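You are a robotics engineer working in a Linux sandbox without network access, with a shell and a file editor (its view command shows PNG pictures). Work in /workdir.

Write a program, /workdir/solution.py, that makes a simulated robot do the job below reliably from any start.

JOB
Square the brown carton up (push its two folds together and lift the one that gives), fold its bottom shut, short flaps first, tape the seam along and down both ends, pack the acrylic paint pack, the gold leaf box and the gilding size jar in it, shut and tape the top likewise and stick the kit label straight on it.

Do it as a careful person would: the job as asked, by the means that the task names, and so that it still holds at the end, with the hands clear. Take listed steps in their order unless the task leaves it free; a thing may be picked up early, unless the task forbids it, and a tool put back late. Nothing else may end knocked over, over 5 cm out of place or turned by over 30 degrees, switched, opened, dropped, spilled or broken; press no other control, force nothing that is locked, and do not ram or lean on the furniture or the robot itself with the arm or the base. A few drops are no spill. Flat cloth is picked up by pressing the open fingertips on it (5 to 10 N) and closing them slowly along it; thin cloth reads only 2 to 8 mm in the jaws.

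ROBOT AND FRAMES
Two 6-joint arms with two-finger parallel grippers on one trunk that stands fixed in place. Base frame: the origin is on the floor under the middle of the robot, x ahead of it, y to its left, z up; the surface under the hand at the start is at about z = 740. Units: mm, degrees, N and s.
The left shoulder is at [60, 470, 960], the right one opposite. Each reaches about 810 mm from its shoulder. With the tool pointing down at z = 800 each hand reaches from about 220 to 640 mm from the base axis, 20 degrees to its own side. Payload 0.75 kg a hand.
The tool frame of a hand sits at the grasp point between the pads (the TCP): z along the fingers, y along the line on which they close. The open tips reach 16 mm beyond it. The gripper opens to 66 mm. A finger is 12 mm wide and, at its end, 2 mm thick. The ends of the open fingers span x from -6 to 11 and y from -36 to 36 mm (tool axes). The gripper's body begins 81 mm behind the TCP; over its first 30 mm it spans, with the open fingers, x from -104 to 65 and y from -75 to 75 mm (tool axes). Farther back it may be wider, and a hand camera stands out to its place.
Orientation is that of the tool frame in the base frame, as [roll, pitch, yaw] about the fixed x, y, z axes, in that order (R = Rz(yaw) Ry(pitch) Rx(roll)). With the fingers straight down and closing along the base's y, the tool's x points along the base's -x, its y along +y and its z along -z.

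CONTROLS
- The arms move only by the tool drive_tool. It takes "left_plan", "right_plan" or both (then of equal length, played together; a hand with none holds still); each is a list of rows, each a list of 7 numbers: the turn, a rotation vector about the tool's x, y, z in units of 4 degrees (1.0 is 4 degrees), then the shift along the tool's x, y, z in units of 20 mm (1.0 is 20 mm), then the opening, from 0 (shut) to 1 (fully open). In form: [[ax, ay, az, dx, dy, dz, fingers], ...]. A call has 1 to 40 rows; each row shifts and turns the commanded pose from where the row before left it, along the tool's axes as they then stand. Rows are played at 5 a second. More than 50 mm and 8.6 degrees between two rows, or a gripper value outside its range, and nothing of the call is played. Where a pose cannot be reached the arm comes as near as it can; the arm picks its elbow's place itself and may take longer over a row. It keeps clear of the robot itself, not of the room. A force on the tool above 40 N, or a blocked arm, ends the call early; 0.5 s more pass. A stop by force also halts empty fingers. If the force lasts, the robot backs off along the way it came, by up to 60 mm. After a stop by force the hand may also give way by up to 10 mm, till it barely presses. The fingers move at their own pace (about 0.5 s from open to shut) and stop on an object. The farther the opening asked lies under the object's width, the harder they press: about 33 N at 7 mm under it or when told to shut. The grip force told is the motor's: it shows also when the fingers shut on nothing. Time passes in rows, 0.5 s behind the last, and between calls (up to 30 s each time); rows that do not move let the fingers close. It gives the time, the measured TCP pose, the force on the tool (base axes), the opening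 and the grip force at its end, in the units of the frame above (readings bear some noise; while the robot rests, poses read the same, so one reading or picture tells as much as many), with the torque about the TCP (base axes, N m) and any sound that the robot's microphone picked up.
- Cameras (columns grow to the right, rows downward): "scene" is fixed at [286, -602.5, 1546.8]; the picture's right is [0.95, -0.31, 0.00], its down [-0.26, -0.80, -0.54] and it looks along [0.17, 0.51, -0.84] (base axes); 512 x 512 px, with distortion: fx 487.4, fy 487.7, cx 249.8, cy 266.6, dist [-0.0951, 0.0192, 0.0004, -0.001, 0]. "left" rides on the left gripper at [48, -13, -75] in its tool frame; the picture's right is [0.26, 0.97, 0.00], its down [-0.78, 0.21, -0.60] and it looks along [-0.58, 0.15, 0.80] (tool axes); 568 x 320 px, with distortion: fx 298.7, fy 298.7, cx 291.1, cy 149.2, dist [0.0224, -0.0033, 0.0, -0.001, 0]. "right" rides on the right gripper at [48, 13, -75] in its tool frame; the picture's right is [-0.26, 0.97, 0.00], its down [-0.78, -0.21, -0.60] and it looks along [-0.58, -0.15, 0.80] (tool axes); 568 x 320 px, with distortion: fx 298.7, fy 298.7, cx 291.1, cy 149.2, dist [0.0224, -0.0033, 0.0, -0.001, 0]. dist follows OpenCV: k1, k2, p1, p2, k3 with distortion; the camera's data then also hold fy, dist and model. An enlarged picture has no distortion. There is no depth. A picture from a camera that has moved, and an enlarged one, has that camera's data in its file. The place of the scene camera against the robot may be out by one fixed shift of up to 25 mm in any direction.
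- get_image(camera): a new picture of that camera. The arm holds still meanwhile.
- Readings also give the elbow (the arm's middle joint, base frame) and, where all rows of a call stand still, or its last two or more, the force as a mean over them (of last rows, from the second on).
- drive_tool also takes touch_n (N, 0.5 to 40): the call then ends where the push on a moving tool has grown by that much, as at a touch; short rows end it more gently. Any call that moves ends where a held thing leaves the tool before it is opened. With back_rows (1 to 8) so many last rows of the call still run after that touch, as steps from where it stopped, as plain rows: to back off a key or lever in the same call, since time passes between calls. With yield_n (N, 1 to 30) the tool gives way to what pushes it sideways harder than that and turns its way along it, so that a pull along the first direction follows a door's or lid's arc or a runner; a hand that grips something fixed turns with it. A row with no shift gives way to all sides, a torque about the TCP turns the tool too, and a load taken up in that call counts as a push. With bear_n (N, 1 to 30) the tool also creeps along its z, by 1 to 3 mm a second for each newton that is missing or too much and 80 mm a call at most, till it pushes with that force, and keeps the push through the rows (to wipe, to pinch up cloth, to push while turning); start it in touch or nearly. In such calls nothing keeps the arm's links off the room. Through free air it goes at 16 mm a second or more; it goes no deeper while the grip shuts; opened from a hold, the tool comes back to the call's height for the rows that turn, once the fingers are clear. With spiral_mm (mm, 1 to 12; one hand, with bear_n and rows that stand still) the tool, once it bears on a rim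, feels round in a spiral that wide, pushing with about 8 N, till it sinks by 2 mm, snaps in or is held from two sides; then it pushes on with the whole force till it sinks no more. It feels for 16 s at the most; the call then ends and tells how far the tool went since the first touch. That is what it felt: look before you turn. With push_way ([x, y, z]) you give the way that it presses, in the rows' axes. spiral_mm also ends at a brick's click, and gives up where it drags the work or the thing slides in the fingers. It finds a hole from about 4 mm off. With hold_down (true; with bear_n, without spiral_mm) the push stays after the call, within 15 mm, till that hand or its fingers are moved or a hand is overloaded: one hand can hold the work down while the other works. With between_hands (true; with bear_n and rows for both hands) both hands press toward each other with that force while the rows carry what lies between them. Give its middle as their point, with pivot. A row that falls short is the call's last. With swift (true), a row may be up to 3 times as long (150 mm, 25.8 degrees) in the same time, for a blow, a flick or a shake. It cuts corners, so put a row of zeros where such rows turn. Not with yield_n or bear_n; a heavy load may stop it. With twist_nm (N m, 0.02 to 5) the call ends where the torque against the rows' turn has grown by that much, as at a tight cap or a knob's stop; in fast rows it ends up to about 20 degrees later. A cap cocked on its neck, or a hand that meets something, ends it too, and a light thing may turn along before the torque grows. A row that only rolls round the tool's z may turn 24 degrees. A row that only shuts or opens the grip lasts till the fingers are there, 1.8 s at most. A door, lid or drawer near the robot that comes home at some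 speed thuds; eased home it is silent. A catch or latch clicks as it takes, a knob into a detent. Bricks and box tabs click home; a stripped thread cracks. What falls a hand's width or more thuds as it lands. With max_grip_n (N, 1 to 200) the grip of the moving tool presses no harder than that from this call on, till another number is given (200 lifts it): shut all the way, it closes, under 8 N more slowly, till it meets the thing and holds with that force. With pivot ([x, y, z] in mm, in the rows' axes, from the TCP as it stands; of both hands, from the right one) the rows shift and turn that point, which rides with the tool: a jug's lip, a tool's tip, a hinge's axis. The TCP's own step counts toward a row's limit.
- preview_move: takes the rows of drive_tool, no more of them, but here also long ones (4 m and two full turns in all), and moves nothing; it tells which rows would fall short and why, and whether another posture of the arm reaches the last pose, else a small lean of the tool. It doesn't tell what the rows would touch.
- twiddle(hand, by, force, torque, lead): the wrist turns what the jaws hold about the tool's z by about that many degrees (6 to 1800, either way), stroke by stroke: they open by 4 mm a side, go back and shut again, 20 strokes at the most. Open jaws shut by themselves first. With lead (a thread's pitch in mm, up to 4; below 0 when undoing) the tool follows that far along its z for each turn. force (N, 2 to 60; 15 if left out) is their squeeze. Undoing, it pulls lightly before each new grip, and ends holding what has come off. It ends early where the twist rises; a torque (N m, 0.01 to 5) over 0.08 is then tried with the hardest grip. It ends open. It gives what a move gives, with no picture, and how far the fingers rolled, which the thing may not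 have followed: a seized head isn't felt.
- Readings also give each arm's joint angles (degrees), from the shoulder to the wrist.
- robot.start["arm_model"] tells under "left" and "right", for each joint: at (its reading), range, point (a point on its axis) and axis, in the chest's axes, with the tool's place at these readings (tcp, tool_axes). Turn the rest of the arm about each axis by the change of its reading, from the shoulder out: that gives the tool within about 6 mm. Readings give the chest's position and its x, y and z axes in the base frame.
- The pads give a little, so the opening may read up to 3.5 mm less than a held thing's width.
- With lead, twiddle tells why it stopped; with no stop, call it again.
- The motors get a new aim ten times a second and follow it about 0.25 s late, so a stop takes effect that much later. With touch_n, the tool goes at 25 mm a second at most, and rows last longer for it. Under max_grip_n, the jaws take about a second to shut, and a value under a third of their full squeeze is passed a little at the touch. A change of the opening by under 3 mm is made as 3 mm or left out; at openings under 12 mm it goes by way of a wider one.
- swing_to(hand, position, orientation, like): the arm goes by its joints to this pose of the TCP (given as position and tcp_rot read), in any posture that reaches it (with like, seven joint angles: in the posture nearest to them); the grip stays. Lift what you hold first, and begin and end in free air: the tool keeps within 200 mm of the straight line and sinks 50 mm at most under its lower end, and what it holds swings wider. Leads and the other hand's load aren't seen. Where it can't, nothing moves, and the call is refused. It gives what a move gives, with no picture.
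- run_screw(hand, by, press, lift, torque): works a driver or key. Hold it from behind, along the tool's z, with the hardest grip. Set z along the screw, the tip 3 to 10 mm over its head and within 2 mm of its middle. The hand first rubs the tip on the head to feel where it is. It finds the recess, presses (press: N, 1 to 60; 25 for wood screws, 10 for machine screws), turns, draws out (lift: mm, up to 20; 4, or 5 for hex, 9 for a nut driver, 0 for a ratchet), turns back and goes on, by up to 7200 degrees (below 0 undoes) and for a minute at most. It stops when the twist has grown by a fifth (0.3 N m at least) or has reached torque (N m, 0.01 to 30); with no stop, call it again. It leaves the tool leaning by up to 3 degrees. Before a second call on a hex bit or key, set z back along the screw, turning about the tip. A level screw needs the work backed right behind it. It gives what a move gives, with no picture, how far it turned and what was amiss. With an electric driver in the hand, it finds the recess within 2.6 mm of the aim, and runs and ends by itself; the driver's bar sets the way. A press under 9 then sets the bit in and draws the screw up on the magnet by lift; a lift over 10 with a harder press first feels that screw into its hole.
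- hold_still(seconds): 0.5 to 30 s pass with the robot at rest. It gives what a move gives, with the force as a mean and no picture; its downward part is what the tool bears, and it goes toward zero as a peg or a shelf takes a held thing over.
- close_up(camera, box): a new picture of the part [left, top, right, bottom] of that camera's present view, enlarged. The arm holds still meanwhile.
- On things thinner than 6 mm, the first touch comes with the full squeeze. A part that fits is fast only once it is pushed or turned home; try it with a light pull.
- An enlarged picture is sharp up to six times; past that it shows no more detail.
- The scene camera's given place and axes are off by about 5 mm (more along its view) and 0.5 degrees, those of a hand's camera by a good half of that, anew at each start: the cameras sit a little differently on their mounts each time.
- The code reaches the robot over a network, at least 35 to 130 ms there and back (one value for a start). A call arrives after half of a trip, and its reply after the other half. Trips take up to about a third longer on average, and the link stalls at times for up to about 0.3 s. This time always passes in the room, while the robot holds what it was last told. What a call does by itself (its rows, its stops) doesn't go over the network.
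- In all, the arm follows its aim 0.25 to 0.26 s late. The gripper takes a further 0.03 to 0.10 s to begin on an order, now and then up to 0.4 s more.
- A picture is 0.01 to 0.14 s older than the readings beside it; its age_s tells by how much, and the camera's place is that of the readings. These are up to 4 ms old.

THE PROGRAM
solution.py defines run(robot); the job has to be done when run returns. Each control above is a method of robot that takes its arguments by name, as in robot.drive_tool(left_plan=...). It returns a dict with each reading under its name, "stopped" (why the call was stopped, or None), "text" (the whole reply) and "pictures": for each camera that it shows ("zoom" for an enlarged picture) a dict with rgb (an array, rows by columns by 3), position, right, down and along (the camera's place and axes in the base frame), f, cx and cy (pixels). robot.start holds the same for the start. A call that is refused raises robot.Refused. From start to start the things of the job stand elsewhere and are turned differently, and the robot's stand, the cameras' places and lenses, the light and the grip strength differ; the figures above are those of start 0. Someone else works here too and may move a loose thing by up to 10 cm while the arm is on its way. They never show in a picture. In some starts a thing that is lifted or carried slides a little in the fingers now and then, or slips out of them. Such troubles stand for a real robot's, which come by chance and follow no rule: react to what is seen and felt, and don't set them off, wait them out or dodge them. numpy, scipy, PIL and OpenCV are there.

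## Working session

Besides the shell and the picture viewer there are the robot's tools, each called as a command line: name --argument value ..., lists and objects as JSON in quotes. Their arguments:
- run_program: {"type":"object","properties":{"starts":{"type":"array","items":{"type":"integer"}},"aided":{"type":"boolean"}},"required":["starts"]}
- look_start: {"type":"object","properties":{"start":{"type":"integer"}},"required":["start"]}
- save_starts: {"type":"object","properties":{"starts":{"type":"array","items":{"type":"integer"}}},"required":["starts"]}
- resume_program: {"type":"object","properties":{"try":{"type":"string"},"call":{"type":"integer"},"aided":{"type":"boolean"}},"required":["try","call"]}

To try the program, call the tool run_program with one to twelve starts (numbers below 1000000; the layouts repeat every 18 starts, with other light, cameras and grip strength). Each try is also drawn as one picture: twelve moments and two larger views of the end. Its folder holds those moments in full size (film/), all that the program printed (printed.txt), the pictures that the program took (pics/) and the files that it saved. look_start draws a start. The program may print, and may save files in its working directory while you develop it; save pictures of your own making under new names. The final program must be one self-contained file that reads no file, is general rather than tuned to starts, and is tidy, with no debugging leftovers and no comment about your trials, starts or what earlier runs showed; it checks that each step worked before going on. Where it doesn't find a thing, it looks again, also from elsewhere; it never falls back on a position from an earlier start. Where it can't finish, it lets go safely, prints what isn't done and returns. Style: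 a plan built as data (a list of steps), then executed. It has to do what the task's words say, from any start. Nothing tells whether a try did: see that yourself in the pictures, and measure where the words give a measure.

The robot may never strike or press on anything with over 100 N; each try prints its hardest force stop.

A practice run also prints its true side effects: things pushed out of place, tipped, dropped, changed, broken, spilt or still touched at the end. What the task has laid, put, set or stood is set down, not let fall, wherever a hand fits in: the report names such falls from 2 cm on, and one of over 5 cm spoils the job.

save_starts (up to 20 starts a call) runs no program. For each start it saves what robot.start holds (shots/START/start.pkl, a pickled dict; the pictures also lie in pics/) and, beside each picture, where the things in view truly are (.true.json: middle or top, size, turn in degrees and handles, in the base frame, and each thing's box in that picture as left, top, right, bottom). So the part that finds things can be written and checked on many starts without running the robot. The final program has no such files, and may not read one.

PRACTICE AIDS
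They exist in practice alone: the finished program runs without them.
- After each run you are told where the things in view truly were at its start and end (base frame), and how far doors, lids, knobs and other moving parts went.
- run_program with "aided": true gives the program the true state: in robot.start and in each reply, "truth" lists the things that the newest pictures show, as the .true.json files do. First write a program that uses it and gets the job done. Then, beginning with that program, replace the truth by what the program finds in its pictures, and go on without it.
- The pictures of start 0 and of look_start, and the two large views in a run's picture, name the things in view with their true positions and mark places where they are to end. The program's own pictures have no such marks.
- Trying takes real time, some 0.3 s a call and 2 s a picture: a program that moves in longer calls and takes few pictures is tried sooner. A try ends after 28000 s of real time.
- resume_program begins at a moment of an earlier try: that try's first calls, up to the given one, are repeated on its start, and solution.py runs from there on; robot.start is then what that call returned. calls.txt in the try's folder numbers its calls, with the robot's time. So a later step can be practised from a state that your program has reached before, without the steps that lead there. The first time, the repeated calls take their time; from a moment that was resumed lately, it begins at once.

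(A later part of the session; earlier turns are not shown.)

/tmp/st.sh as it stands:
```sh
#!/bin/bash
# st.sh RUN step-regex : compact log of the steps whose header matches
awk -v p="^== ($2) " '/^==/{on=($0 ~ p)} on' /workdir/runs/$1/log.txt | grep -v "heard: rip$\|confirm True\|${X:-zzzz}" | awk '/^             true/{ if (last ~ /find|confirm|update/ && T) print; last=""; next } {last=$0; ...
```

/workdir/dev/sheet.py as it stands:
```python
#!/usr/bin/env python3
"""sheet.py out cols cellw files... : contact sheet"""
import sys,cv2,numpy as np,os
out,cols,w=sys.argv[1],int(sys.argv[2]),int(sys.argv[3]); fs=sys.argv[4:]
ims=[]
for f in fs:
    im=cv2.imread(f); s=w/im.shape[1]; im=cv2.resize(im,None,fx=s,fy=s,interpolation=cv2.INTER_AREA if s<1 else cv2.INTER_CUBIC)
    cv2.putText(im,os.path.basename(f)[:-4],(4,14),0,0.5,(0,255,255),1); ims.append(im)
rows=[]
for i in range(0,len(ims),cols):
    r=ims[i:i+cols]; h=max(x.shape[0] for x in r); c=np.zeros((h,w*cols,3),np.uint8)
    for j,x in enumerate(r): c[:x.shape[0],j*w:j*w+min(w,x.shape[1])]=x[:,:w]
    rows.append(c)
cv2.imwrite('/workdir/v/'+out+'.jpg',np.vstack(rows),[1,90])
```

```bash
cd /workdir; cat src/s2_arm.py
```

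```text
# ---------------------------------------------------------------------------- the arms

TIP, PADS = 16.0, 14.0                          # fingertips beyond the TCP, and beyond the pads' middle
JAWS = 66.0
ELBOW, FOREARM, HAND = vec(59.55, 0, 300), 300.0, 199.8 + TIP
JOINT_LOW, JOINT_HIGH = vec(-175, -104, 2, -175, -105, -175), vec(175, 70, 178, 175, 126, 175)
JOINT_AXIS = (2, 1, 1, 2, 1, 2)
JOINT_SWEEP = vec(9, 9, 7, 3.5, 3.5, 2)         # mm that the arm moves for a degree
SAG = vec(0, .145, .125, .5, .35, 0)            # degrees per N m of the arm's own weight
GIVE = vec(.66, .115, .126, .4, .7, 2.7)        # degrees per N m of load
FRICTION = vec(.18, .65, .4, .12, .12, .25)     # degrees by which a joint trails
MASSES = ((1, .79, (41.7, 0, 210)), (2, .32, (0, 0, 105)), (3, .41, (0, 0, -45)),
          (4, .12, (0, 0, 45)), (5, .85, (-12, 0, 105 - HAND)))

UPPER_ARM_BALLS = np.array([(0, 0, z, 48) for z in range(0, 300, 55)] + [(45, 0, 300, 62)], float)
FOREARM_BALLS = np.array([(0, 0, z, 38) for z in range(50, 280, 45)] + [(0, 0, 300, 45)], float)
PALM_BALLS = np.array(
    [(x, y, -100, 16) for x in (-16, 16) for y in np.linspace(-61, 61, 7)]
    + [(50, y, -94, 17) for y in (-12, 12)]
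    + [(x, y, z, 19) for x, z in ((-86, -116), (-64, -128), (-42, -136)) for y in (-6, 6)]
    + [(0, 0, z, 42) for z in (-140, -175)], float)
FINGER_BALLS = np.array(
    [(x, 2, -2, 3) for x in (-4, 6)] + [(x, 5, -16, 5) for x in (-7, 8)]
    + [(x, 9, -33, 7) for x in (-11, 11)] + [(x, 12, -50, 9) for x in (-14, 0, 14)]
    + [(x, 16, -72, 12) for x in (-16, 0, 16)], float)


@dataclass
class Load:
    """What a hand holds, in the hand's frame."""
    balls: np.ndarray = field(default_factory=lambda: np.zeros((0, 4)))
    weight: float = 0.0
    centre: np.ndarray = field(default_factory=NOWHERE.copy)
    contact: np.ndarray = field(default_factory=NOWHERE.copy)    # where pushes act


class Arm:
    """Kinematics of one arm, and the orders that bring its soft joints to where they are wanted.

    A row is six true joint angles, the opening of the jaws and the force to push with.
    """

    def __init__(self, name):
        self.name = name
        self.side = 1 if name == "left" else -1
        self.shoulder = vec(60, 470 * self.side, 960)
        self.sense = vec(-self.side, 1, 1, -self.side, 1, -self.side)
        self.offsets = np.zeros(6)      # true joint angles less those read
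        self.read = np.zeros(6)
        self.width = JAWS
        self.row = np.zeros(10)         # the row last aimed at
        self.ordered = np.zeros(6)      # the joint angles last ordered for it
        self.trail = np.zeros(6)        # which way each joint went last
        self.trim = np.zeros(6)         # a correction of the orders that holds near one place
        self.trimmed_at = np.zeros(6)
        self.load = Load()

    @property
    def joints(self):
        return self.read + self.offsets

    @property
    def pose(self):
        return self.hand(self.joints)

    @property
    def target(self):
        return self.hand(self.row[:6])

    @property
    def miss(self):
        """From where the hand is to where it is aimed."""
        return origin(self.target) - origin(self.pose)

    @property
    def push(self):
        return self.row[7:]

    @property
    def is_free(self):
        return not self.push.any() and not self.load.weight

    def links(self, joints):
        """The frame behind each joint; the last is the hand's."""
        steps = (shift(*self.shoulder), shift(), shift(*ELBOW), shift(z=FOREARM), shift(),
                 shift(z=HAND))
        frames, frame = [], np.eye(4)
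        for i, step in enumerate(steps):
            frame = frame @ step @ spin(JOINT_AXIS[i], self.sense[i] * joints[..., i])
            frames.append(frame)
        return np.stack(frames, -3)

    def hand(self, joints):
        return self.links(joints)[..., 5, :, :]

    def axes(self, links):
        return np.stack([self.sense[i] * links[..., i, :3, a]
                         for i, a in enumerate(JOINT_AXIS)], -2)

    def solve(self, poses):
        """Joint angles for the poses, wrist bent forward and wrist flipped; NaN out of reach."""
        reach = origin(poses) - HAND * poses[..., :3, 2] - self.shoulder
        span, upper = np.linalg.norm(reach, axis=-1), np.linalg.norm(ELBOW)
        crank = np.degrees(math.atan2(ELBOW[0], ELBOW[2]))
        with np.errstate(invalid="ignore"):
            bend = np.arccos((span ** 2 - upper ** 2 - FOREARM ** 2) / (2 * upper * FOREARM))
            rise = np.arccos((upper ** 2 + span ** 2 - FOREARM ** 2) / (2 * upper * span))
        waist = azimuth(reach.T)
        lean = np.degrees(np.arccos(reach[..., 2] / span) - rise) - crank
        elbow = np.degrees(bend) + crank
        wrist = np.swapaxes(rot_z(waist) @ rot_y(lean + elbow), -1, -2) @ poses
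        joints = self.sense * np.stack([
            waist, lean, elbow, azimuth(wrist[..., :2, 2].T),
            np.degrees(np.arccos(np.clip(wrist[..., 2, 2], -1, 1))),
            azimuth((wrist[..., 2, :2] * (-1, 1)).T)], -1)
        return np.stack([joints, wrap(joints * (1, 1, 1, 1, -1, 1) + (0, 0, 0, 180, 0, 180))])

    def follow(self, poses, start):
        """Joint angles along a row of poses, each nearest to the one before."""
        path = []
        for pair in np.swapaxes(self.solve(poses), 0, 1):
            steps = wrap(pair - start)
            start = start + steps[np.argmin(np.abs(steps).sum(1))]
            path.append(start)

    def balls(self, joints, grip, load=None):
        """The arm as balls: upper arm first, then forearm and palm, then fingers, then the load."""
        links = self.links(joints)
        parts = [place_balls(links[..., link, :, :], balls) for link, balls in
                 ((1, UPPER_ARM_BALLS), (2, FOREARM_BALLS), (5, PALM_BALLS))]
        opened = shift() + np.multiply.outer(grip * JAWS / 2, shift(y=1) - shift())
        parts += [place_balls(links[..., 5, :, :] @ np.diag([1, side, 1, 1]) @ opened, FINGER_BALLS)
                  for side in (1, -1)]
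        parts.append(place_balls(links[..., 5, :, :], (load or self.load).balls))
        return np.concatenate(parts, -2)

    def body(self, load=None):
        return self.balls(self.joints, self.width / JAWS, load)

    def torques(self, links, point, force):
        arms = (point[..., None, :] - origin(links)) / 1000
        return (np.cross(self.axes(links), arms) * force[..., None, :]).sum(-1)

    def orders_for(self, rows):
        """Joint angles to order for the rows, allowing for weight, friction, load and push."""
        joints, links = rows[:, :6], self.links(rows[:, :6])
        trails = []
        for step in np.diff(joints, axis=0, prepend=self.row[None, :6]):
            self.trail = np.clip(self.trail + step / .15, -1, 1)
            trails.append(self.trail)
        self.row = rows[-1].copy()

        def torques(link, point, force):
            return self.torques(links, place(links[:, link], [point])[:, 0], force)

        weight = sum(torques(link, point, 9.81 * mass * Z) * (np.arange(6) <= link)
                     for link, mass, point in MASSES)
        load = (torques(5, self.load.contact, rows[:, 7:])
                + torques(5, self.load.centre, self.load.weight * Z))
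        return joints - self.offsets + SAG * weight + GIVE * load + FRICTION * trails + self.trim_for(joints)

    def trim_for(self, joints):
        return np.multiply.outer(np.interp(sweep(joints - self.trimmed_at), (120, 300), (1, 0)), self.trim)

    def take_reading(self, reply):
        self.width = reply[self.name + "_gripper_width"]
        self.read = np.delete(reply[self.name + "_joint angles"], 2)
        pose = shift(*reply[self.name + "_position"])
        pose[:3, :3] = Rotation.from_euler(
            "xyz", reply[self.name + "_tcp_rot"], degrees=True).as_matrix()
        finer = self.follow((pose @ shift(z=TIP))[None], self.read)[0]
        if np.abs(finer - self.read).max() < .3:
            self.read = finer

    def start_afresh(self):
        """Take the place where the arm stands as its aim."""
        self.row = np.r_[self.joints, self.row[6], NOWHERE]
        self.ordered = self.read.copy()
        self.trim = np.zeros(6)


# ---------------------------------------------------------------------------- tracks and routes

FIRST_FOREARM_BALL = len(UPPER_ARM_BALLS)
FIRST_FINGER_BALL = FIRST_FOREARM_BALL + len(FOREARM_BALLS) + len(PALM_BALLS)
FAIR, AMPLE = 4.5, 12.0     # degrees or mm to spare that count as fair, and as plenty
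ROUTE_GAP, IN_THE_WAY = 22.0, 13.0
AT_A_PINCH = -2.0       # the least to spare for a move that has to follow on one already made
BENT = 11.0             # least bend of the wrist at which it follows rows well


class Key(NamedTuple):
    """A pose for a hand to go to, with its opening and push there and the speed on the way."""
    pose: np.ndarray
    grip: float
    push: np.ndarray = NOWHERE
    pace: float = 20.0      # mm a row
    rows: int = 1           # rows at the least


class Leg(NamedTuple):
    name: str
    arm: Arm
    stretches: list         # for each key, the rows from the key before up to it

    def reversed(self):
        return self._replace(stretches=[rows[::-1] for rows in self.stretches[::-1]])


class Track:
    """A hand's way through named legs of keys, solved for the joints.

    `spare` is the least that the way keeps from joint limits and from obstacles.
    """

    def __init__(self, arm, legs, room, start=None, load=None, may_flip=True):
        self.arm, self.load, self.spans = arm, load or Load(), {}
        last = next(iter(legs.values()))[0]
        if start is not None:
            last = Key(arm.hand(start[:6]), start[6], start[7:])
        poses, extras = [last.pose], [np.r_[last.grip, last.push]]
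        for name, keys in legs.items():
            self.spans[name] = []
            for key in keys:
                step = invert(last.pose) @ key.pose
                count = math.ceil(max(key.rows, np.linalg.norm(origin(step)) / key.pace,
                                      np.linalg.norm(turn_of(step)) / 5))
                shares = np.arange(1, count + 1) / count
                self.spans[name].append(slice(len(poses) - 1, len(poses) + count))
                poses.extend(blend(last.pose, key.pose, shares))
                extras.extend(extras[-1] + np.outer(shares, np.r_[key.grip, key.push] - extras[-1]))
                last = key
        self.rows, self.spare = None, -math.inf
        poses = np.array(poses)
        both = arm.solve(poses)
        if np.isnan(both).any():
            return
        firsts = both[:1 + may_flip, 0] if start is None else [start[:6]]
        paths = [arm.follow(poses, first) for first in firsts]
        path = max(paths, key=lambda p: min(joint_spare(p), AMPLE) - np.abs(p[:, 3]).mean() / 90)
        self.rows, self.spare = np.hstack([path, extras]), min(joint_spare(path), AMPLE)
        if self.spare > AT_A_PINCH:
            self.spare = min(self.spare, leeway(room.gaps(self.balls()).min()))

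    def balls(self):
        return self.arm.balls(self.rows[:, :6], self.rows[:, 6], self.load)

    def shifted(self, offset):
        """The same track, a little to one side; what keeps its shape is the way of the load's contact."""
        links = self.arm.links(self.rows[:, :6])
        spot, axes = place(links[:, 5], [self.load.contact]), self.arm.axes(links)
        slopes = np.concatenate([np.radians(np.cross(axes, spot - origin(links))), axes], -1)
        track = copy(self)
        track.rows = self.rows.copy()
        track.rows[:, :6] += np.linalg.solve(slopes @ np.swapaxes(slopes, 1, 2) + np.eye(6) / 50,
                                             slopes[..., :3] @ offset[:, None])[..., 0]
        return track

    def __getitem__(self, name):
        return Leg(name, self.arm, [self.rows[span] for span in self.spans[name]])


def joint_spare(path):
    """Degrees to spare to joint limits, to the stretched elbow and to a straight or whirling wrist."""
    whirl = np.abs(np.diff(path, axis=0)).max(initial=0)
    return min((path - JOINT_LOW).min() - 3, (JOINT_HIGH - path).min() - 3,
               path[:, 2].min() - 22, np.abs(path[:, 4]).min() - 5, 35 - whirl)


def leeway(gap):
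    """What a gap leaves to spare. The balls are roomy, so a slight overlap will do at a pinch."""
    return max(gap - 3, (gap + 4) / 8) if gap > -4 else gap + 4


def best_of(options, spare=lambda option: option.spare, patience=20):
    """The first option with plenty to spare, else the one with most. Once a fair one is found, only
    so many more are tried."""
    best, most = None, -math.inf
    for option in options:
        value = spare(option)
        if best is None or value > most + min(.5, abs(most) / 10):
            best, most = option, value
        patience -= most > FAIR
        if most >= AMPLE - .5 or patience < 0:
            break
    return best


def first_fair(options, spare=lambda option: option.spare):
    """The first option with a fair amount to spare, else the one with most."""
    return best_of(options, lambda option: min(3 * spare(option), AMPLE))


def first_possible(options):
    return best_of(options, lambda option: AMPLE if option.spare > 0 else option.spare)


def resample(rows, count):
    """`count` rows evenly along the given ones, less the first."""
    at = np.linspace(0, len(rows) - 1, count + 1)[1:]
    return np.column_stack([np.interp(at, np.arange(len(rows)), column) for column in rows.T])


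def sweep(joints):
    return np.linalg.norm(joints * JOINT_SWEEP, axis=-1)


def find_route(arm, goal, free_gap):
    """Waypoints in joint space from the arm's aim to the goal; `free_gap` rates joint angles."""
    ends = np.array([arm.row[:6], goal])
    end_gaps = np.minimum(free_gap(ends), ROUTE_GAP)

    def is_free(a, b):
        line = np.linspace(a, b, 2 + int(sweep(b - a) / 20))
        needed = (end_gaps[:, None] - 3 + sweep(line - ends[:, None]) / 10).min(0)
        return (free_gap(line) >= np.minimum(needed, ROUTE_GAP)).all()

    def usable(nodes):
        nodes = [n for n in nodes if joint_spare(n[None]) > 0]
        return [n for n in nodes if free_gap(n[None])[0] > ROUTE_GAP]

    nodes = list(ends) + usable(
        arm.follow((shift(z=up) @ arm.hand(end) @ back(away))[None], end)[0]
        for end in ends for up, away in ((0, 60), (60, 0), (60, 60), (140, 0), (140, 90), (240, 40)))
    verdicts, dice = {}, np.random.default_rng(0)
    for _ in range(8):
        costs = sweep(np.array(nodes)[:, None] - np.array(nodes)) + 100
        while True:
            for (i, j), free in verdicts.items():
                if not free:
                    costs[i, j] = costs[j, i] = 0
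            _, before = dijkstra(costs, indices=1, return_predecessors=True)
            if before[0] < 0:
                break
            way = [0]
            while way[-1] != 1:
                way.append(before[way[-1]])
            for edge in zip(way, way[1:]):
                if edge not in verdicts:
                    verdicts[edge] = is_free(nodes[edge[0]], nodes[edge[1]])
                if not verdicts[edge]:
                    break
            else:
                return [nodes[i] for i in way]
        shares = np.clip(dice.uniform(-.5, 1.5, (16, 6)), 0, 1)
        extra = ends[0] + shares * (ends[1] - ends[0]) + dice.normal(0, 15, (16, 6))
        extra[:, 1:3] = dice.uniform((-55, 50), (15, 125), (16, 2))
        nodes += usable(extra)
    raise NoWay(f"the {arm.name} arm finds no free way")


# ---------------------------------------------------------------------------- driving

class Rig:
    """Both arms of the robot, driven in true joint angles."""

    def __init__(self, robot):
        self.robot = robot
        self.left, self.right = self.arms = Arm("left"), Arm("right")
        self.note(robot.start)
        for arm in self.arms:
            arm.row[6] = min(arm.width / JAWS, 1)
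            arm.start_afresh()

    def other(self, arm):
        return self.right if arm is self.left else self.left

    def note(self, reply):
        for arm in self.arms:
            if arm.name + "_position" in reply:
                arm.take_reading(reply)
        return reply

    def call(self, control, **arguments):
        try:
            return self.note(getattr(self.robot, control)(**arguments))
        except self.robot.Refused as refusal:
            raise Refusal(f"{control} was refused: {refusal}") from None

    def wait(self, seconds):
        self.call("hold_still", seconds=seconds)

    def drive(self, rows, **options):
        """Play rows, given as {arm: rows}; steps too long for the robot are divided."""
        orders = {}
        for arm, own in rows.items():
            first = np.r_[arm.ordered, arm.row[6]]
            orders[arm] = np.vstack([first, np.c_[arm.orders_for(own), own[:, 6]]])
            arm.ordered = orders[arm][-1, :6]
        sizes = [np.abs(tool_steps(arm, own)) for arm, own in orders.items()]
        parts = np.ceil(np.max([np.maximum(np.linalg.norm(s[:, :3], axis=1) / 2,
                                           np.linalg.norm(s[:, 3:], axis=1) / 2.3)
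                                for s in sizes], 0) + 1e-9).astype(int)
        plans = {}
        for arm, own in orders.items():
            own = np.vstack([own[:1]] + [resample(own[i:i + 2], n) for i, n in enumerate(parts)])
            plans[arm.name + "_plan"] = np.c_[tool_steps(arm, own), own[1:, 6].clip(0, 1)].tolist()
        for i in range(0, parts.sum(), 40):
            reply = self.call("drive_tool", **{k: p[i:i + 40] for k, p in plans.items()}, **options)
            check_stop(reply, rows)

    def play(self, *legs, **options):
        """Drive the arms through their legs, key by key in step with each other."""
        rows = {leg.arm: [] for leg in legs}
        for stretches in zip(*(leg.stretches for leg in legs)):
            count = max(map(len, stretches)) - 1
            for leg, stretch in zip(legs, stretches):
                rows[leg.arm].extend(resample(stretch, count))
        self.drive({arm: np.array(own) for arm, own in rows.items()}, **options)

    def settle(self, *arms, within=1.0):
        """Trim the orders till the hands stand at their aims, apart from the way they push."""
        for _ in range(4):
            errors = {}
            for arm in arms:
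                miss, push = arm.miss, arm.push
                held_off = push * (miss @ push) / (push @ push + 1e-9)
                if np.linalg.norm(miss - held_off) > within:
                    wanted = arm.follow((shift(*-held_off) @ arm.target)[None], arm.row[:6])[0]
                    errors[arm] = np.clip(np.nan_to_num(wanted - arm.joints), -3, 3)
            if not errors:
                return
            for arm, error in errors.items():
                arm.trim, arm.trimmed_at = arm.trim_for(arm.row[:6]) + error, arm.row[:6]
                arm.trail = np.clip(arm.trail + error / .15, -1, 1)
            self.drive({arm: arm.row[None] for arm in errors})

    def swing(self, arm, joints):
        """Go to joint angles near by as an absolute order, which also sets the wrist's posture;
        tells whether the robot has taken the order."""
        row, ordered = arm.row, arm.orders_for(np.r_[joints, arm.row[6], NOWHERE][None])[0]
        pose = arm.hand(ordered) @ back(TIP)
        angles = Rotation.from_matrix(pose[:3, :3]).as_euler("xyz", degrees=True)
        try:
            reply = self.call("swing_to", hand=arm.name, position=origin(pose).tolist(),
                              orientation=angles.tolist(), like=np.insert(ordered, 2, 0).tolist())
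        except Refusal:
            arm.row = row
            return False
        arm.ordered = ordered
        check_stop(reply, [arm])
        return True

    def travel(self, arm, goal, room, grip=None):
        """Bring an arm to joint angles on a way that is clear of the room and the other arm."""
        grip = arm.row[6] if grip is None else grip
        other, widest = self.other(arm).body(), max(grip, arm.width / JAWS)

        def free_gap(joints):
            balls = arm.balls(joints, widest)
            return np.minimum(room.gaps(balls, strict=True), ball_gaps(balls, other) - 10)

        arm.trim = np.zeros(6)
        for _ in range(3):
            if self.take_route(arm, find_route(arm, goal, free_gap), grip):
                return
            arm.start_afresh()
        raise Trouble(f"the {arm.name} arm does not follow its way")

    def take_route(self, arm, route, grip):
        """Tells whether the arm has got to the route's end."""
        for index, stretch in enumerate(split_route(route)):
            if index:
                self.swing(arm, stretch[0])
            path = np.vstack([eased(a, b) for a, b in zip([arm.row[:6]] + stretch[1:], stretch[1:])])
            grips = np.linspace(arm.row[6], grip, len(path) + 1)[1:]
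            self.drive({arm: np.c_[path, grips, np.zeros((len(path), 3))]})
            if sweep(arm.joints - stretch[-1]) > 40:
                if np.linalg.norm(arm.miss) > 60 or not self.swing(arm, stretch[-1]):
                    return False
        return True


def check_stop(reply, arms):
    if reply["stopped"]:
        for arm in arms:
            arm.start_afresh()
        raise Trouble(f"a move was stopped: {reply['stopped']}")


def split_route(route):
    """Rows get stuck where the wrist is straight, so leave gaps there for swings."""
    stretches = [[route[0]]]
    for a, b in zip(route, route[1:]):
        if a[4] * b[4] < 0:
            shares = np.clip((a[4] - np.sign(a[4]) * vec(BENT, -BENT)) / (a[4] - b[4]), 0, 1)
            stretches[-1].append(a + shares[0] * (b - a))
            stretches.append([a + shares[1] * (b - a)])
        stretches[-1].append(b)
    return stretches


def eased(a, b):
    """Joint angles from one set to the other, starting and ending slowly."""
    count = 2 + int(max(sweep(b - a) / 32, np.abs(b - a)[3:].sum() / 8))
    shares = np.arange(1, count + 1) / count
    return a + np.outer(shares - sin(360 * shares) / 12, b - a)


def tool_steps(arm, orders):
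    """The robot's rows, less the opening, that lead from each set of joint angles to the next."""
    poses = arm.hand(orders[:, :6]) @ back(TIP)
    steps = invert(poses[:-1]) @ poses[1:]
    return np.c_[turn_of(steps) / 4, origin(steps) / 20]
```

```bash
cd /workdir; for s in 119 125; do echo "#### $s"; T=1 /tmp/st.sh 107_start$s '6|7' | head -60; done
```

```text
#### 119
== 6 fold the long bottom flaps (call 263, t 574)
 277 press r [390 -130 910] e[2.4 -0.1 1.6] r0.4 F[1 3 5] w64.3
 280 fold l [296 -95 934] e[-0.7 -1.1 2.6] r0.7 F[1 -3 4] w2.4
 281 update None [165/167 d1.2 n1 p3] up [369.8 -144.9 866.5] az 127.7 tilt 0 sh 89 fl [-0 88 76 88] [0 0 1 1]
 true up [369.8 -143 866.7] az 127.9 tilt 0 sh 88 fl [0 89 74 88] [-1 -0 0 0]
 292 fold r [445 -192 940] e[1.1 1.7 0.6] r0.5 F[3 1 3] w2.4
 293 update None [62/66 d1.9 n1 p3] up [368.1 -142.5 866.5] az 126.7 tilt 0 sh 88 fl [66 88 45 88] [0 0 2 1]
 true up [369.1 -139.9 866.7] az 126.6 tilt 0 sh 88 fl [64 89 44 89] [-0 -0 0 -0]
 305 catch l [324 -100 953] e[-0.3 -2.7 8.9] r1.1 F[-1 0 8] w62.2
 307 press l [323 -93 927] e[-8.3 0 1.2] r1.3 F[1 -5 15] w51.0
 307 find None [185/207 d0.6 n1 p2] up [369.3 -135 866.5] az 127.3 tilt 0 sh 87 fl [90 90 90 90] [0 0 0 0]
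 true up [369.2 -132.8 871] az 126.4 tilt 3 sh 87 fl [90 90 90 90] [3 -0 -3 -0]
== 7 tape the bottom (call 313, t 667)
 322 lift r [394 -666 858] e[-1.4 -0.2 -1.4] r0.7 F[-2 0 -10] w21.8
 330 seat r [370 -298 1062] e[1.7 -2.6 -4.8] r0.9 F[-6 -6 -7] w21.8
 331 round r [490 -280 1045] e[-1.2 -1.7 -5] r0.5 F[-9 -4 -8] w21.8
 335 update None [100/126 d1.7 n6 p2] up [371.1 -134.6 866.5] az 126.8 tilt 0 sh 88 fl [90 90 90 90] [0 0 -0 1]
 true up [371.3 -130.7 870.8] az 126.6 tilt 3 sh 87 fl [90 90 90 90] [0 -0 -4 0]
 337 in_hand [119/168 p3] [-0.9 0.4 2.9 -1.3 -0 4.1] nominal [-141 0 -38] seen [-129 -4 -36] true slant -84 roller [-135 -5 -39]
 heard: rip, rip
 342 start r [418 -183 1105] e[23.5 -26.4 2.6] r5.3 F[3 -14 1] w26.2
 343 away l [331 -92 976] e[0 0.4 -0.4] r0.1 F[1 0 -5] w63.6
 348 press l [381 -53 926] e[-0.4 -1 0.1] r1.0 F[-3 2 14] w0.0
 348 update None [143/150 d0.8 n5 p2] up [348.2 -108.5 866.5] az 127.5 tilt 0 sh 88 fl [90 90 90 90] [0 0 0 1]
 true up [348.9 -105.5 866.2] az 127.5 tilt 0 sh 88 fl [90 90 90 90] [0 -0 0 0]
 350 in_hand [96/142 p3] [1.2 -1.6 3.4 2.5 3.5 -7.4] nominal [-69 -0 12] seen [-94 11 10] true slant -109 roller [-106 3 9]
 heard: snap
 356 finish r [257 53 1051] e[12.1 -6.5 -6.1] r2.9 F[1 18 -1] w21.8
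 365 down r [396 -665 760] e[0.1 1 -0.2] r0.6 F[-3 3 2] w21.8
 368 find None [120/126 d1.1 n14 p2] up [323.8 -42 866.5] az 117.4 tilt 0 sh 88 fl [90 90 90 90] [0 0 1 1]
 true up [324.7 -39.4 866] az 117.7 tilt 0 sh 87 fl [90 90 90 90] [8 0 0 0]
 370 tape_shows False (6 calls)
!! Setback at 'tape the bottom': it has not worked
 true up [319.1 -39.4 866.1] az 118.4 tilt 0 sh 87 fl [90 90 90 90] [0 -0 1 0]
 378 away r [396 -666 899] e[0.6 -0.9 0.1] r0.6 F[-1 0 -5] w43.5
 379 away l [228 105 1048] e[0.1 0.5 -0.8] r0.5 F[0 0 -5] w66.0
 379 find None [193/202 d1.0 n1 p2] up [323.5 -41.3 866.5] az 117.4 tilt 0 sh 88 fl [90 90 90 90] [0 -0 1 0]
 true up [324.7 -39.3 866.1] az 117.7 tilt 0 sh 87 fl [90 90 90 90] [0 -0 1 0]
== 7 tape the bottom (call 421, t 873)
 428 catch l [324 -96 943] e[-1.9 0.8 -0.9] r0.4 F[0 -2 4] w63.9
 429 press l [326 -89 926] e[-7 3.6 -0.2] r1.8 F[-1 -3 12] w50.7
 429 update None [78/82 d1.3 n1 p3] up [370.1 -138.9 866.5] az 124.2 tilt 0 sh 89 fl [90 90 90 90] [0 -0 2 1]
 true up [371.8 -135.9 868.3] az 125.3 tilt 2 sh 88 fl [90 90 90 90] [0 -0 -3 0]
 432 find None [149/199 d0.9 n6 p2] tape gun [429.3 -648.4] -6 err [1.7 -0.2] 0.1
 450 lift r [397 -665 858] e[-1 -2 -0.9] r0.5 F[-2 0 -10] w21.8
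 458 seat r [362 -300 1063] e[1.4 -1 -3.1] r0.6 F[-5 -4 -8] w21.8
 459 round r [484 -288 1045] e[-0.4 -0.2 -5.7] r0.3 F[-9 -3 -8] w21.8
 460 update None [107/123 d1.3 n2 p2] up [372.8 -137.3 866.5] az 124.9 tilt 0 sh 88 fl [90 90 90 90] [0 -0 -1 0]
 true up [373.1 -134.6 868] az 125.2 tilt 2 sh 88 fl [90 90 90 90] [0 0 -4 0]
 462 in_hand [121/169 p3] [-4.8 0.7 1.9 -0.3 -0.1 3.4] nominal [-141 5 -37] seen [-133 -1 -32] true slant -85 roller [-139 -0 -35]
 heard: rip, rip, rip, rip, rip
 467 start r [397 -160 1105] e[4.1 -2.4 5.2] r1.0 F[-2 -6 2] w21.8
 468 away l [335 -90 974] e[2.3 3 -2.4] r0.5 F[2 0 -6] w62.2
 474 press l [385 -55 925] e[-0.8 0.4 -1.1] r0.2 F[3 -1 15] w0.0
 474 update None [156/170 d0.9 n1 p2] up [370.5 -136.4 866.5] az 124.9 tilt 0 sh 88 fl [90 90 90 90] [0 -0 -1 1]
 true up [370.9 -133.6 865.9] az 125.1 tilt 0 sh 88 fl [90 90 90 90] [11 0 -2 0]
 476 in_hand [82/125 p3] [-0.1 0 -4.2 0.4 -1.4 1.6] nominal [-14 -1 13] seen [-11 -4 17] true slant -95 roller [-12 -7 12]
 heard: rip, rip, rip, rip
 heard: rip, rip
 heard: snap
#### 125
== 6 fold the long bottom flaps (call 205, t 548)
 222 press r [393 -145 909] e[2.7 -1.3 0.9] r0.6 F[-1 -2 4] w63.8
 225 fold l [297 -103 934] e[-5.4 -2.5 2.7] r1.1 F[-2 -1 3] w2.6
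 226 update None [134/140 d1.4 n1 p3] up [367.9 -157.1 866.5] az 124.0 tilt 0 sh 90 fl [-3 88 76 88] [-0 1 1 -0]
 true up [369.5 -156 867.7] az 124.5 tilt 1 sh 89 fl [0 89 73 88] [-0 0 1 0]
 237 fold r [439 -209 940] e[0.4 1.5 0.4] r0.4 F[2 1 5] w2.9
 238 update None [110/121 d2.0 n1 p3] up [363.6 -151.5 866.5] az 120.4 tilt 0 sh 87 fl [66 88 44 88] [-0 0 1 -0]
 true up [364.6 -152 866.7] az 121.0 tilt 0 sh 88 fl [64 88 43 89] [1 0 0 -0]
 250 catch l [322 -105 952] e[-2.9 -2.8 7.9] r1.0 F[0 -2 8] w63.1
 252 press l [322 -98 926] e[-10.1 0.4 0.1] r1.6 F[-1 0 12] w49.5
 252 find None [146/179 d1.3 n2 p2] up [364.6 -149.8 866.5] az 120.1 tilt 0 sh 89 fl [90 90 90 90] [3 1 1 2]
 true up [363.8 -146.4 870.3] az 120.6 tilt 2 sh 89 fl [90 90 90 90] [3 0 -1 -0]
== 7 tape the bottom (call 258, t 646)
 259 confirm False [80/129 d1.1 n1 p2] tape gun [457.2 -491.3] -5 err [1.4 0.2] -0.2
 261 find None [138/205 d0.8 n2 p2] tape gun [456.6 -490.8] -5 err [0.7 0.8] 0.1
 296 lift r [423 -508 857] e[-2.6 -2.1 -2.4] r0.6 F[1 -1 -10] w21.8
 304 seat r [345 -310 1062] e[0.7 -1.9 -5.1] r1.0 F[-6 -5 -7] w21.8
 305 round r [466 -307 1046] e[-3.3 -0.7 -5.8] r0.5 F[-8 -3 -7] w21.8
 306 update None [85/101 d2.1 n2 p2] up [366.7 -148.4 866.5] az 120.7 tilt 0 sh 88 fl [90 90 90 90] [3 0 1 2]
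 true up [366.1 -144.7 869.6] az 121.4 tilt 2 sh 88 fl [90 90 90 90] [0 0 -2 0]
 308 in_hand [91/168 p3] [-1.7 0.8 4.7 0.7 -0.5 0.5] nominal [-142 3 -36] seen [-141 -3 -38] true slant -85 roller [-141 -4 -37]
 heard: rip, snap, rip, rip
 313 start r [384 -165 1108] e[1.2 -1.4 1.4] r0.8 F[-2 -5 1] w21.8
 314 away l [331 -98 974] e[-1.1 0.2 -2.4] r0.2 F[0 0 -6] w62.0
 321 press l [387 -67 926] e[1.4 -0 0.4] r0.7 F[6 -6 17] w0.0
 321 update None [83/91 d1.9 n1 p2] up [365.6 -141.7 866.5] az 120.9 tilt 0 sh 89 fl [90 90 90 90] [3 0 0 2]
 true up [366.1 -142.7 866.2] az 121.4 tilt 0 sh 88 fl [90 90 90 90] [3 0 -2 0]
 323 in_hand [49/95 p3] [-0.6 0.6 7.2 -0.3 0.2 0.2] nominal [-8 6 16] seen [-7 1 12] true slant -94 roller [-9 1 12]
 heard: rip, rip, rip, rip
 heard: rip, rip
 heard: snap
 329 finish r [290 12 1057] e[1.7 -1.5 -5.9] r1.9 F[0 16 -2] w23.1
 336 down r [428 -507 765] e[3 -1.2 4.3] r1.0 F[-7 2 9] w21.8
 339 find None [263/268 d1.0 n1 p3] up [363.5 -143.7 866.5] az 120.8 tilt 0 sh 89 fl [90 90 90 90] [1 1 0 1]
 true up [363.7 -144.2 866.4] az 121.3 tilt 0 sh 88 fl [90 90 90 90] [1 0 -0 0]
 346 tape_shows True (2 calls)
 348 tape_shows False (6 calls)
!! Setback at 'tape the bottom': it has not worked
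 true up [366.2 -145.5 866.4] az 121.2 tilt 0 sh 88 fl [90 90 90 90] [1 0 0 0]
 356 away r [462 -285 1048] e[-2.3 1.8 -2.1] r0.4 F[1 0 -5] w63.8
 357 away l [259 35 1020] e[0.3 1 0.3] r0.3 F[-1 1 -5] w65.6
 357 find None [327/335 d0.8 n1 p3] up [363.6 -144.1 866.5] az 120.9 tilt 0 sh 89 fl [90 90 90 90] [0 1 1 1]
 true up [363.8 -144.1 866.4] az 121.3 tilt 0 sh 88 fl [90 90 90 90] [1 0 0 0]
 360 find None [333/338 d0.8 n1 p3] up [363.3 -143.6 866.5] az 120.9 tilt 0 sh 89 fl [90 90 90 90] [0 0 1 0]
 true up [363.8 -144.1 866.4] az 121.3 tilt 0 sh 88 fl [90 90 90 90] [1 0 0 0]
 363 find None [326/338 d0.7 n1 p3] up [363.1 -143.8 866.5] az 120.9 tilt 0 sh 88 fl [90 90 90 90] [0 0 2 0]
 true up [363.8 -144.1 866.4] az 121.3 tilt 0 sh 88 fl [90 90 90 90] [1 0 0 0]
 366 find None [326/343 d0.7 n1 p3] up [363 -143.7 866.5] az 120.8 tilt 0 sh 88 fl [90 90 90 90] [0 -0 2 -0]
 true up [363.8 -144.1 866.4] az 121.3 tilt 0 sh 88 fl [90 90 90 90] [1 0 0 0]
 369 tape_shows True (2 calls)
 371 tape_shows False (6 calls)
== 7 tape the bottom (call 377, t 863)
 384 catch l [323 -95 947] e[-1.2 -0.6 2.8] r0.4 F[0 -1 3] w62.7
 385 press l [324 -90 925] e[-7.4 0.9 -1.1] r1.6 F[2 -8 13] w50.6
 385 update None [184/195 d0.9 n1 p3] up [363.6 -141.9 866.5] az 121.0 tilt 0 sh 88 fl [90 90 90 90] [1 1 2 0]
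 true up [363.1 -142.2 867.8] az 121.4 tilt 1 sh 88 fl [90 90 90 90] [1 0 -0 0]
 388 find None [155/191 d0.6 n2 p2] tape gun [462.7 -484.9] 6
 409 lift r [431 -505 855] e[-2.5 1.4 -3.3] r0.3 F[0 -1 -8] w21.8
 417 seat r [347 -302 1065] e[0.8 -1.3 -2.2] r0.5 F[-5 -4 -8] w21.8
 418 round r [467 -296 1045] e[-3.1 0.8 -6.5] r0.4 F[-7 -3 -6] w21.8
```

```bash
cd /workdir; python dev/sheet.py a 2 800 runs/107_start117/look_0287_find.jpg runs/107_start117/look_0321_update.jpg runs/107_start117/look_0323_inhand.jpg runs/107_start117/look_0333_update.jpg; for s in 114 117 118 119 120 121 122 123 124 125 126 128; do echo "#### $s"; T=1 /tmp/st.sh 107_start$s '6|7|18|19' | grep -A1 "press l \[3[0-2]\|start r\|finish r" | grep -v "^--" | cut -c1-120 | grep -v "away l\|down r\|find None\|heard"; done
```

```text
#### 114
 276 start r [409 -143 1105] e[3 -3.1 1.1] r0.4 F[-2 -7 2] w21.8
 289 finish r [290 19 1055] e[-0.8 -0.9 -3.3] r1.3 F[0 19 -2] w22.2
 786 start r [403 -176 1034] e[6.7 -5.3 3.6] r0.9 F[-2 -6 4] w21.8
 802 finish r [300 -2 981] e[-1.3 -1.2 -2.2] r1.1 F[-2 16 -3] w22.9
#### 117
 287 press l [317 -91 925] e[-10.3 1.6 -0.8] r1.8 F[0 -6 12] w51.2
 328 start r [415 -180 1099] e[25.1 -27.3 -2.3] r5.5 F[4 -14 -2] w27.8
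 341 finish r [312 5 1060] e[21.3 -12.6 -1.2] r3.6 F[4 12 0] w21.6
#### 118
 260 press l [322 -88 926] e[-9.5 1.8 0.1] r1.6 F[1 -8 14] w50.7
 296 start r [391 -150 1104] e[3.5 -2.6 2.4] r0.5 F[-2 -6 2] w21.7
 310 finish r [287 19 1053] e[2.6 -2.1 -3.4] r1.5 F[-1 17 -1] w23.0
 696 press l [324 -106 851] e[-9.1 -0.2 -0.7] r1.5 F[6 -12 12] w49.6
 739 start r [388 -172 1032] e[4.2 -3.4 5.2] r0.9 F[-2 -4 5] w21.7
 755 finish r [296 3 982] e[-1.2 -3.4 -2.1] r1.5 F[-2 15 -5] w23.2
#### 119
 307 press l [323 -93 927] e[-8.3 0 1.2] r1.3 F[1 -5 15] w51.0
 342 start r [418 -183 1105] e[23.5 -26.4 2.6] r5.3 F[3 -14 1] w26.2
 356 finish r [257 53 1051] e[12.1 -6.5 -6.1] r2.9 F[1 18 -1] w21.8
 429 press l [326 -89 926] e[-7 3.6 -0.2] r1.8 F[-1 -3 12] w50.7
 429 update None [78/82 d1.3 n1 p3] up [370.1 -138.9 866.5] az 124.2 tilt 0 sh 89 fl [90 90 90 90] [0 -0 2 1]
 467 start r [397 -160 1105] e[4.1 -2.4 5.2] r1.0 F[-2 -6 2] w21.8
 482 finish r [284 11 1052] e[-3.3 0.8 -2.8] r1.5 F[-2 18 0] w21.8
 822 press l [327 -108 852] e[-10.4 0.2 -0.2] r1.8 F[4 -12 12] w51.0
 868 start r [391 -177 1035] e[4.4 -1 6.8] r1.2 F[-1 -7 4] w21.8
 882 finish r [284 -3 982] e[-2.5 -0.1 -0.5] r1.5 F[-2 16 -4] w22.1
#### 120
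 318 press l [320 -89 925] e[-13.7 -2.7 -1.2] r1.9 F[0 -8 14] w49.6
 376 start r [395 -148 1108] e[2.8 -3.5 1.5] r0.6 F[-2 -7 1] w21.8
 390 finish r [286 17 1056] e[-2 -1.1 -5.3] r1.3 F[-2 18 -1] w22.2
 813 press l [324 -106 850] e[-11.2 1.4 -1.5] r1.8 F[2 -7 12] w49.6
 847 start r [390 -166 1035] e[5.6 -1.6 4.8] r0.7 F[-2 -6 4] w21.8
 860 finish r [284 0 985] e[-1 -1.9 -3.5] r1.5 F[-2 16 -3] w22.6
#### 121
 306 start r [407 -156 1110] e[3.3 -4.3 2.6] r0.7 F[-2 -5 1] w21.6
 319 finish r [289 12 1056] e[-0.1 -2.4 -3.9] r1.4 F[-1 17 -2] w22.0
 623 press l [324 -104 849] e[-7.9 0.9 -3.2] r1.8 F[3 -12 10] w50.8
 667 start r [390 -168 1036] e[4.2 -2.8 2.2] r0.7 F[-2 -6 2] w21.6
 683 finish r [284 3 979] e[1.4 -2.8 -6] r1.6 F[-1 15 -4] w22.3
#### 122
 291 press l [319 -94 926] e[-10.9 0.3 0.4] r1.6 F[0 -6 14] w49.7
 325 start r [399 -150 1105] e[2.9 -3 4.2] r0.7 F[-3 -5 2] w21.7
 341 finish r [281 12 1054] e[2.9 -2.3 -3.9] r1.7 F[-1 17 -1] w23.0
 715 press l [325 -108 852] e[-12 -2.1 -0.2] r1.8 F[3 -11 12] w51.0
 758 start r [392 -175 1034] e[6.2 -2 7.7] r0.9 F[-1 -5 6] w21.7
 772 finish r [293 1 981] e[-1.8 0.1 -3.4] r1.3 F[-2 16 -4] w23.0
#### 123
 297 press l [321 -87 925] e[-12.5 -1.1 -0.8] r2.0 F[-2 -4 14] w50.4
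 334 start r [393 -144 1106] e[2.2 -3.1 0.4] r0.4 F[-3 -6 -1] w21.7
 350 finish r [288 27 1060] e[1 -1.3 -1] r1.3 F[-1 18 0] w21.8
 756 start r [393 -172 1031] e[3.8 -3.3 3.7] r0.8 F[-2 -6 4] w21.7
 769 finish r [296 7 987] e[-4.4 -1.3 0.2] r1.4 F[-2 16 -3] w22.0
#### 124
 278 start r [412 -143 1104] e[4.4 -3.2 3.3] r0.6 F[-1 -3 3] w21.7
 291 finish r [297 14 1050] e[-1.2 -1.1 -1.3] r1.1 F[-1 18 -1] w22.0
 605 press l [326 -114 850] e[-9.7 0.6 -1.4] r1.7 F[3 -11 12] w50.6
 645 start r [391 -176 1031] e[3.9 -2.8 3.9] r0.4 F[-2 -5 3] w21.7
 658 finish r [285 -10 981] e[-4.3 -0.7 0.7] r1.2 F[-3 14 -4] w22.1
#### 125
 252 press l [322 -98 926] e[-10.1 0.4 0.1] r1.6 F[-1 0 12] w49.5
 313 start r [384 -165 1108] e[1.2 -1.4 1.4] r0.8 F[-2 -5 1] w21.8
 329 finish r [290 12 1057] e[1.7 -1.5 -5.9] r1.9 F[0 16 -2] w23.1
 385 press l [324 -90 925] e[-7.4 0.9 -1.1] r1.6 F[2 -8 13] w50.6
 385 update None [184/195 d0.9 n1 p3] up [363.6 -141.9 866.5] az 121.0 tilt 0 sh 88 fl [90 90 90 90] [1 1 2 0]
 427 start r [384 -156 1111] e[1.2 -1 1.7] r0.7 F[-1 -5 1] w21.8
 443 finish r [292 15 1057] e[-0.2 -0.6 -6.4] r2.0 F[0 16 -1] w24.0
 788 press l [327 -106 851] e[-10.9 0.1 -0.9] r1.9 F[2 -7 10] w49.7
 835 start r [389 -166 1031] e[3.4 -2.6 3.4] r0.5 F[-3 -6 2] w21.8
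 849 finish r [288 2 986] e[0.5 -4.1 1.5] r1.3 F[-1 15 -2] w22.9
#### 126
 331 start r [410 -158 1107] e[4.7 -1.1 5.7] r1.0 F[-2 -5 4] w21.7
 343 finish r [298 13 1054] e[3.4 -1.1 -3.7] r1.6 F[0 17 -2] w23.2
 681 press l [323 -104 851] e[-10.8 -0.6 -1.1] r1.7 F[3 -11 11] w49.4
 720 start r [388 -172 1039] e[4.2 -3.9 5.6] r0.8 F[-2 -6 5] w21.7
 735 finish r [294 2 988] e[0.4 -3.1 -1.2] r1.6 F[-1 16 -5] w23.9
#### 128
 459 start r [413 -155 1113] e[3.7 -3.2 4.5] r1.3 F[-2 -6 0] w21.8
 475 finish r [297 15 1062] e[2.4 -1.2 -3] r1.5 F[-1 17 -1] w22.7
 833 press l [328 -113 850] e[-9.2 -0.2 -1.4] r1.7 F[4 -14 11] w49.3
 904 start r [394 -176 1036] e[4.1 -2.8 3.9] r0.5 F[-2 -6 4] w21.8
 920 finish r [282 -1 989] e[-2.3 -2 2.1] r1.1 F[-2 14 -2] w22.1
```

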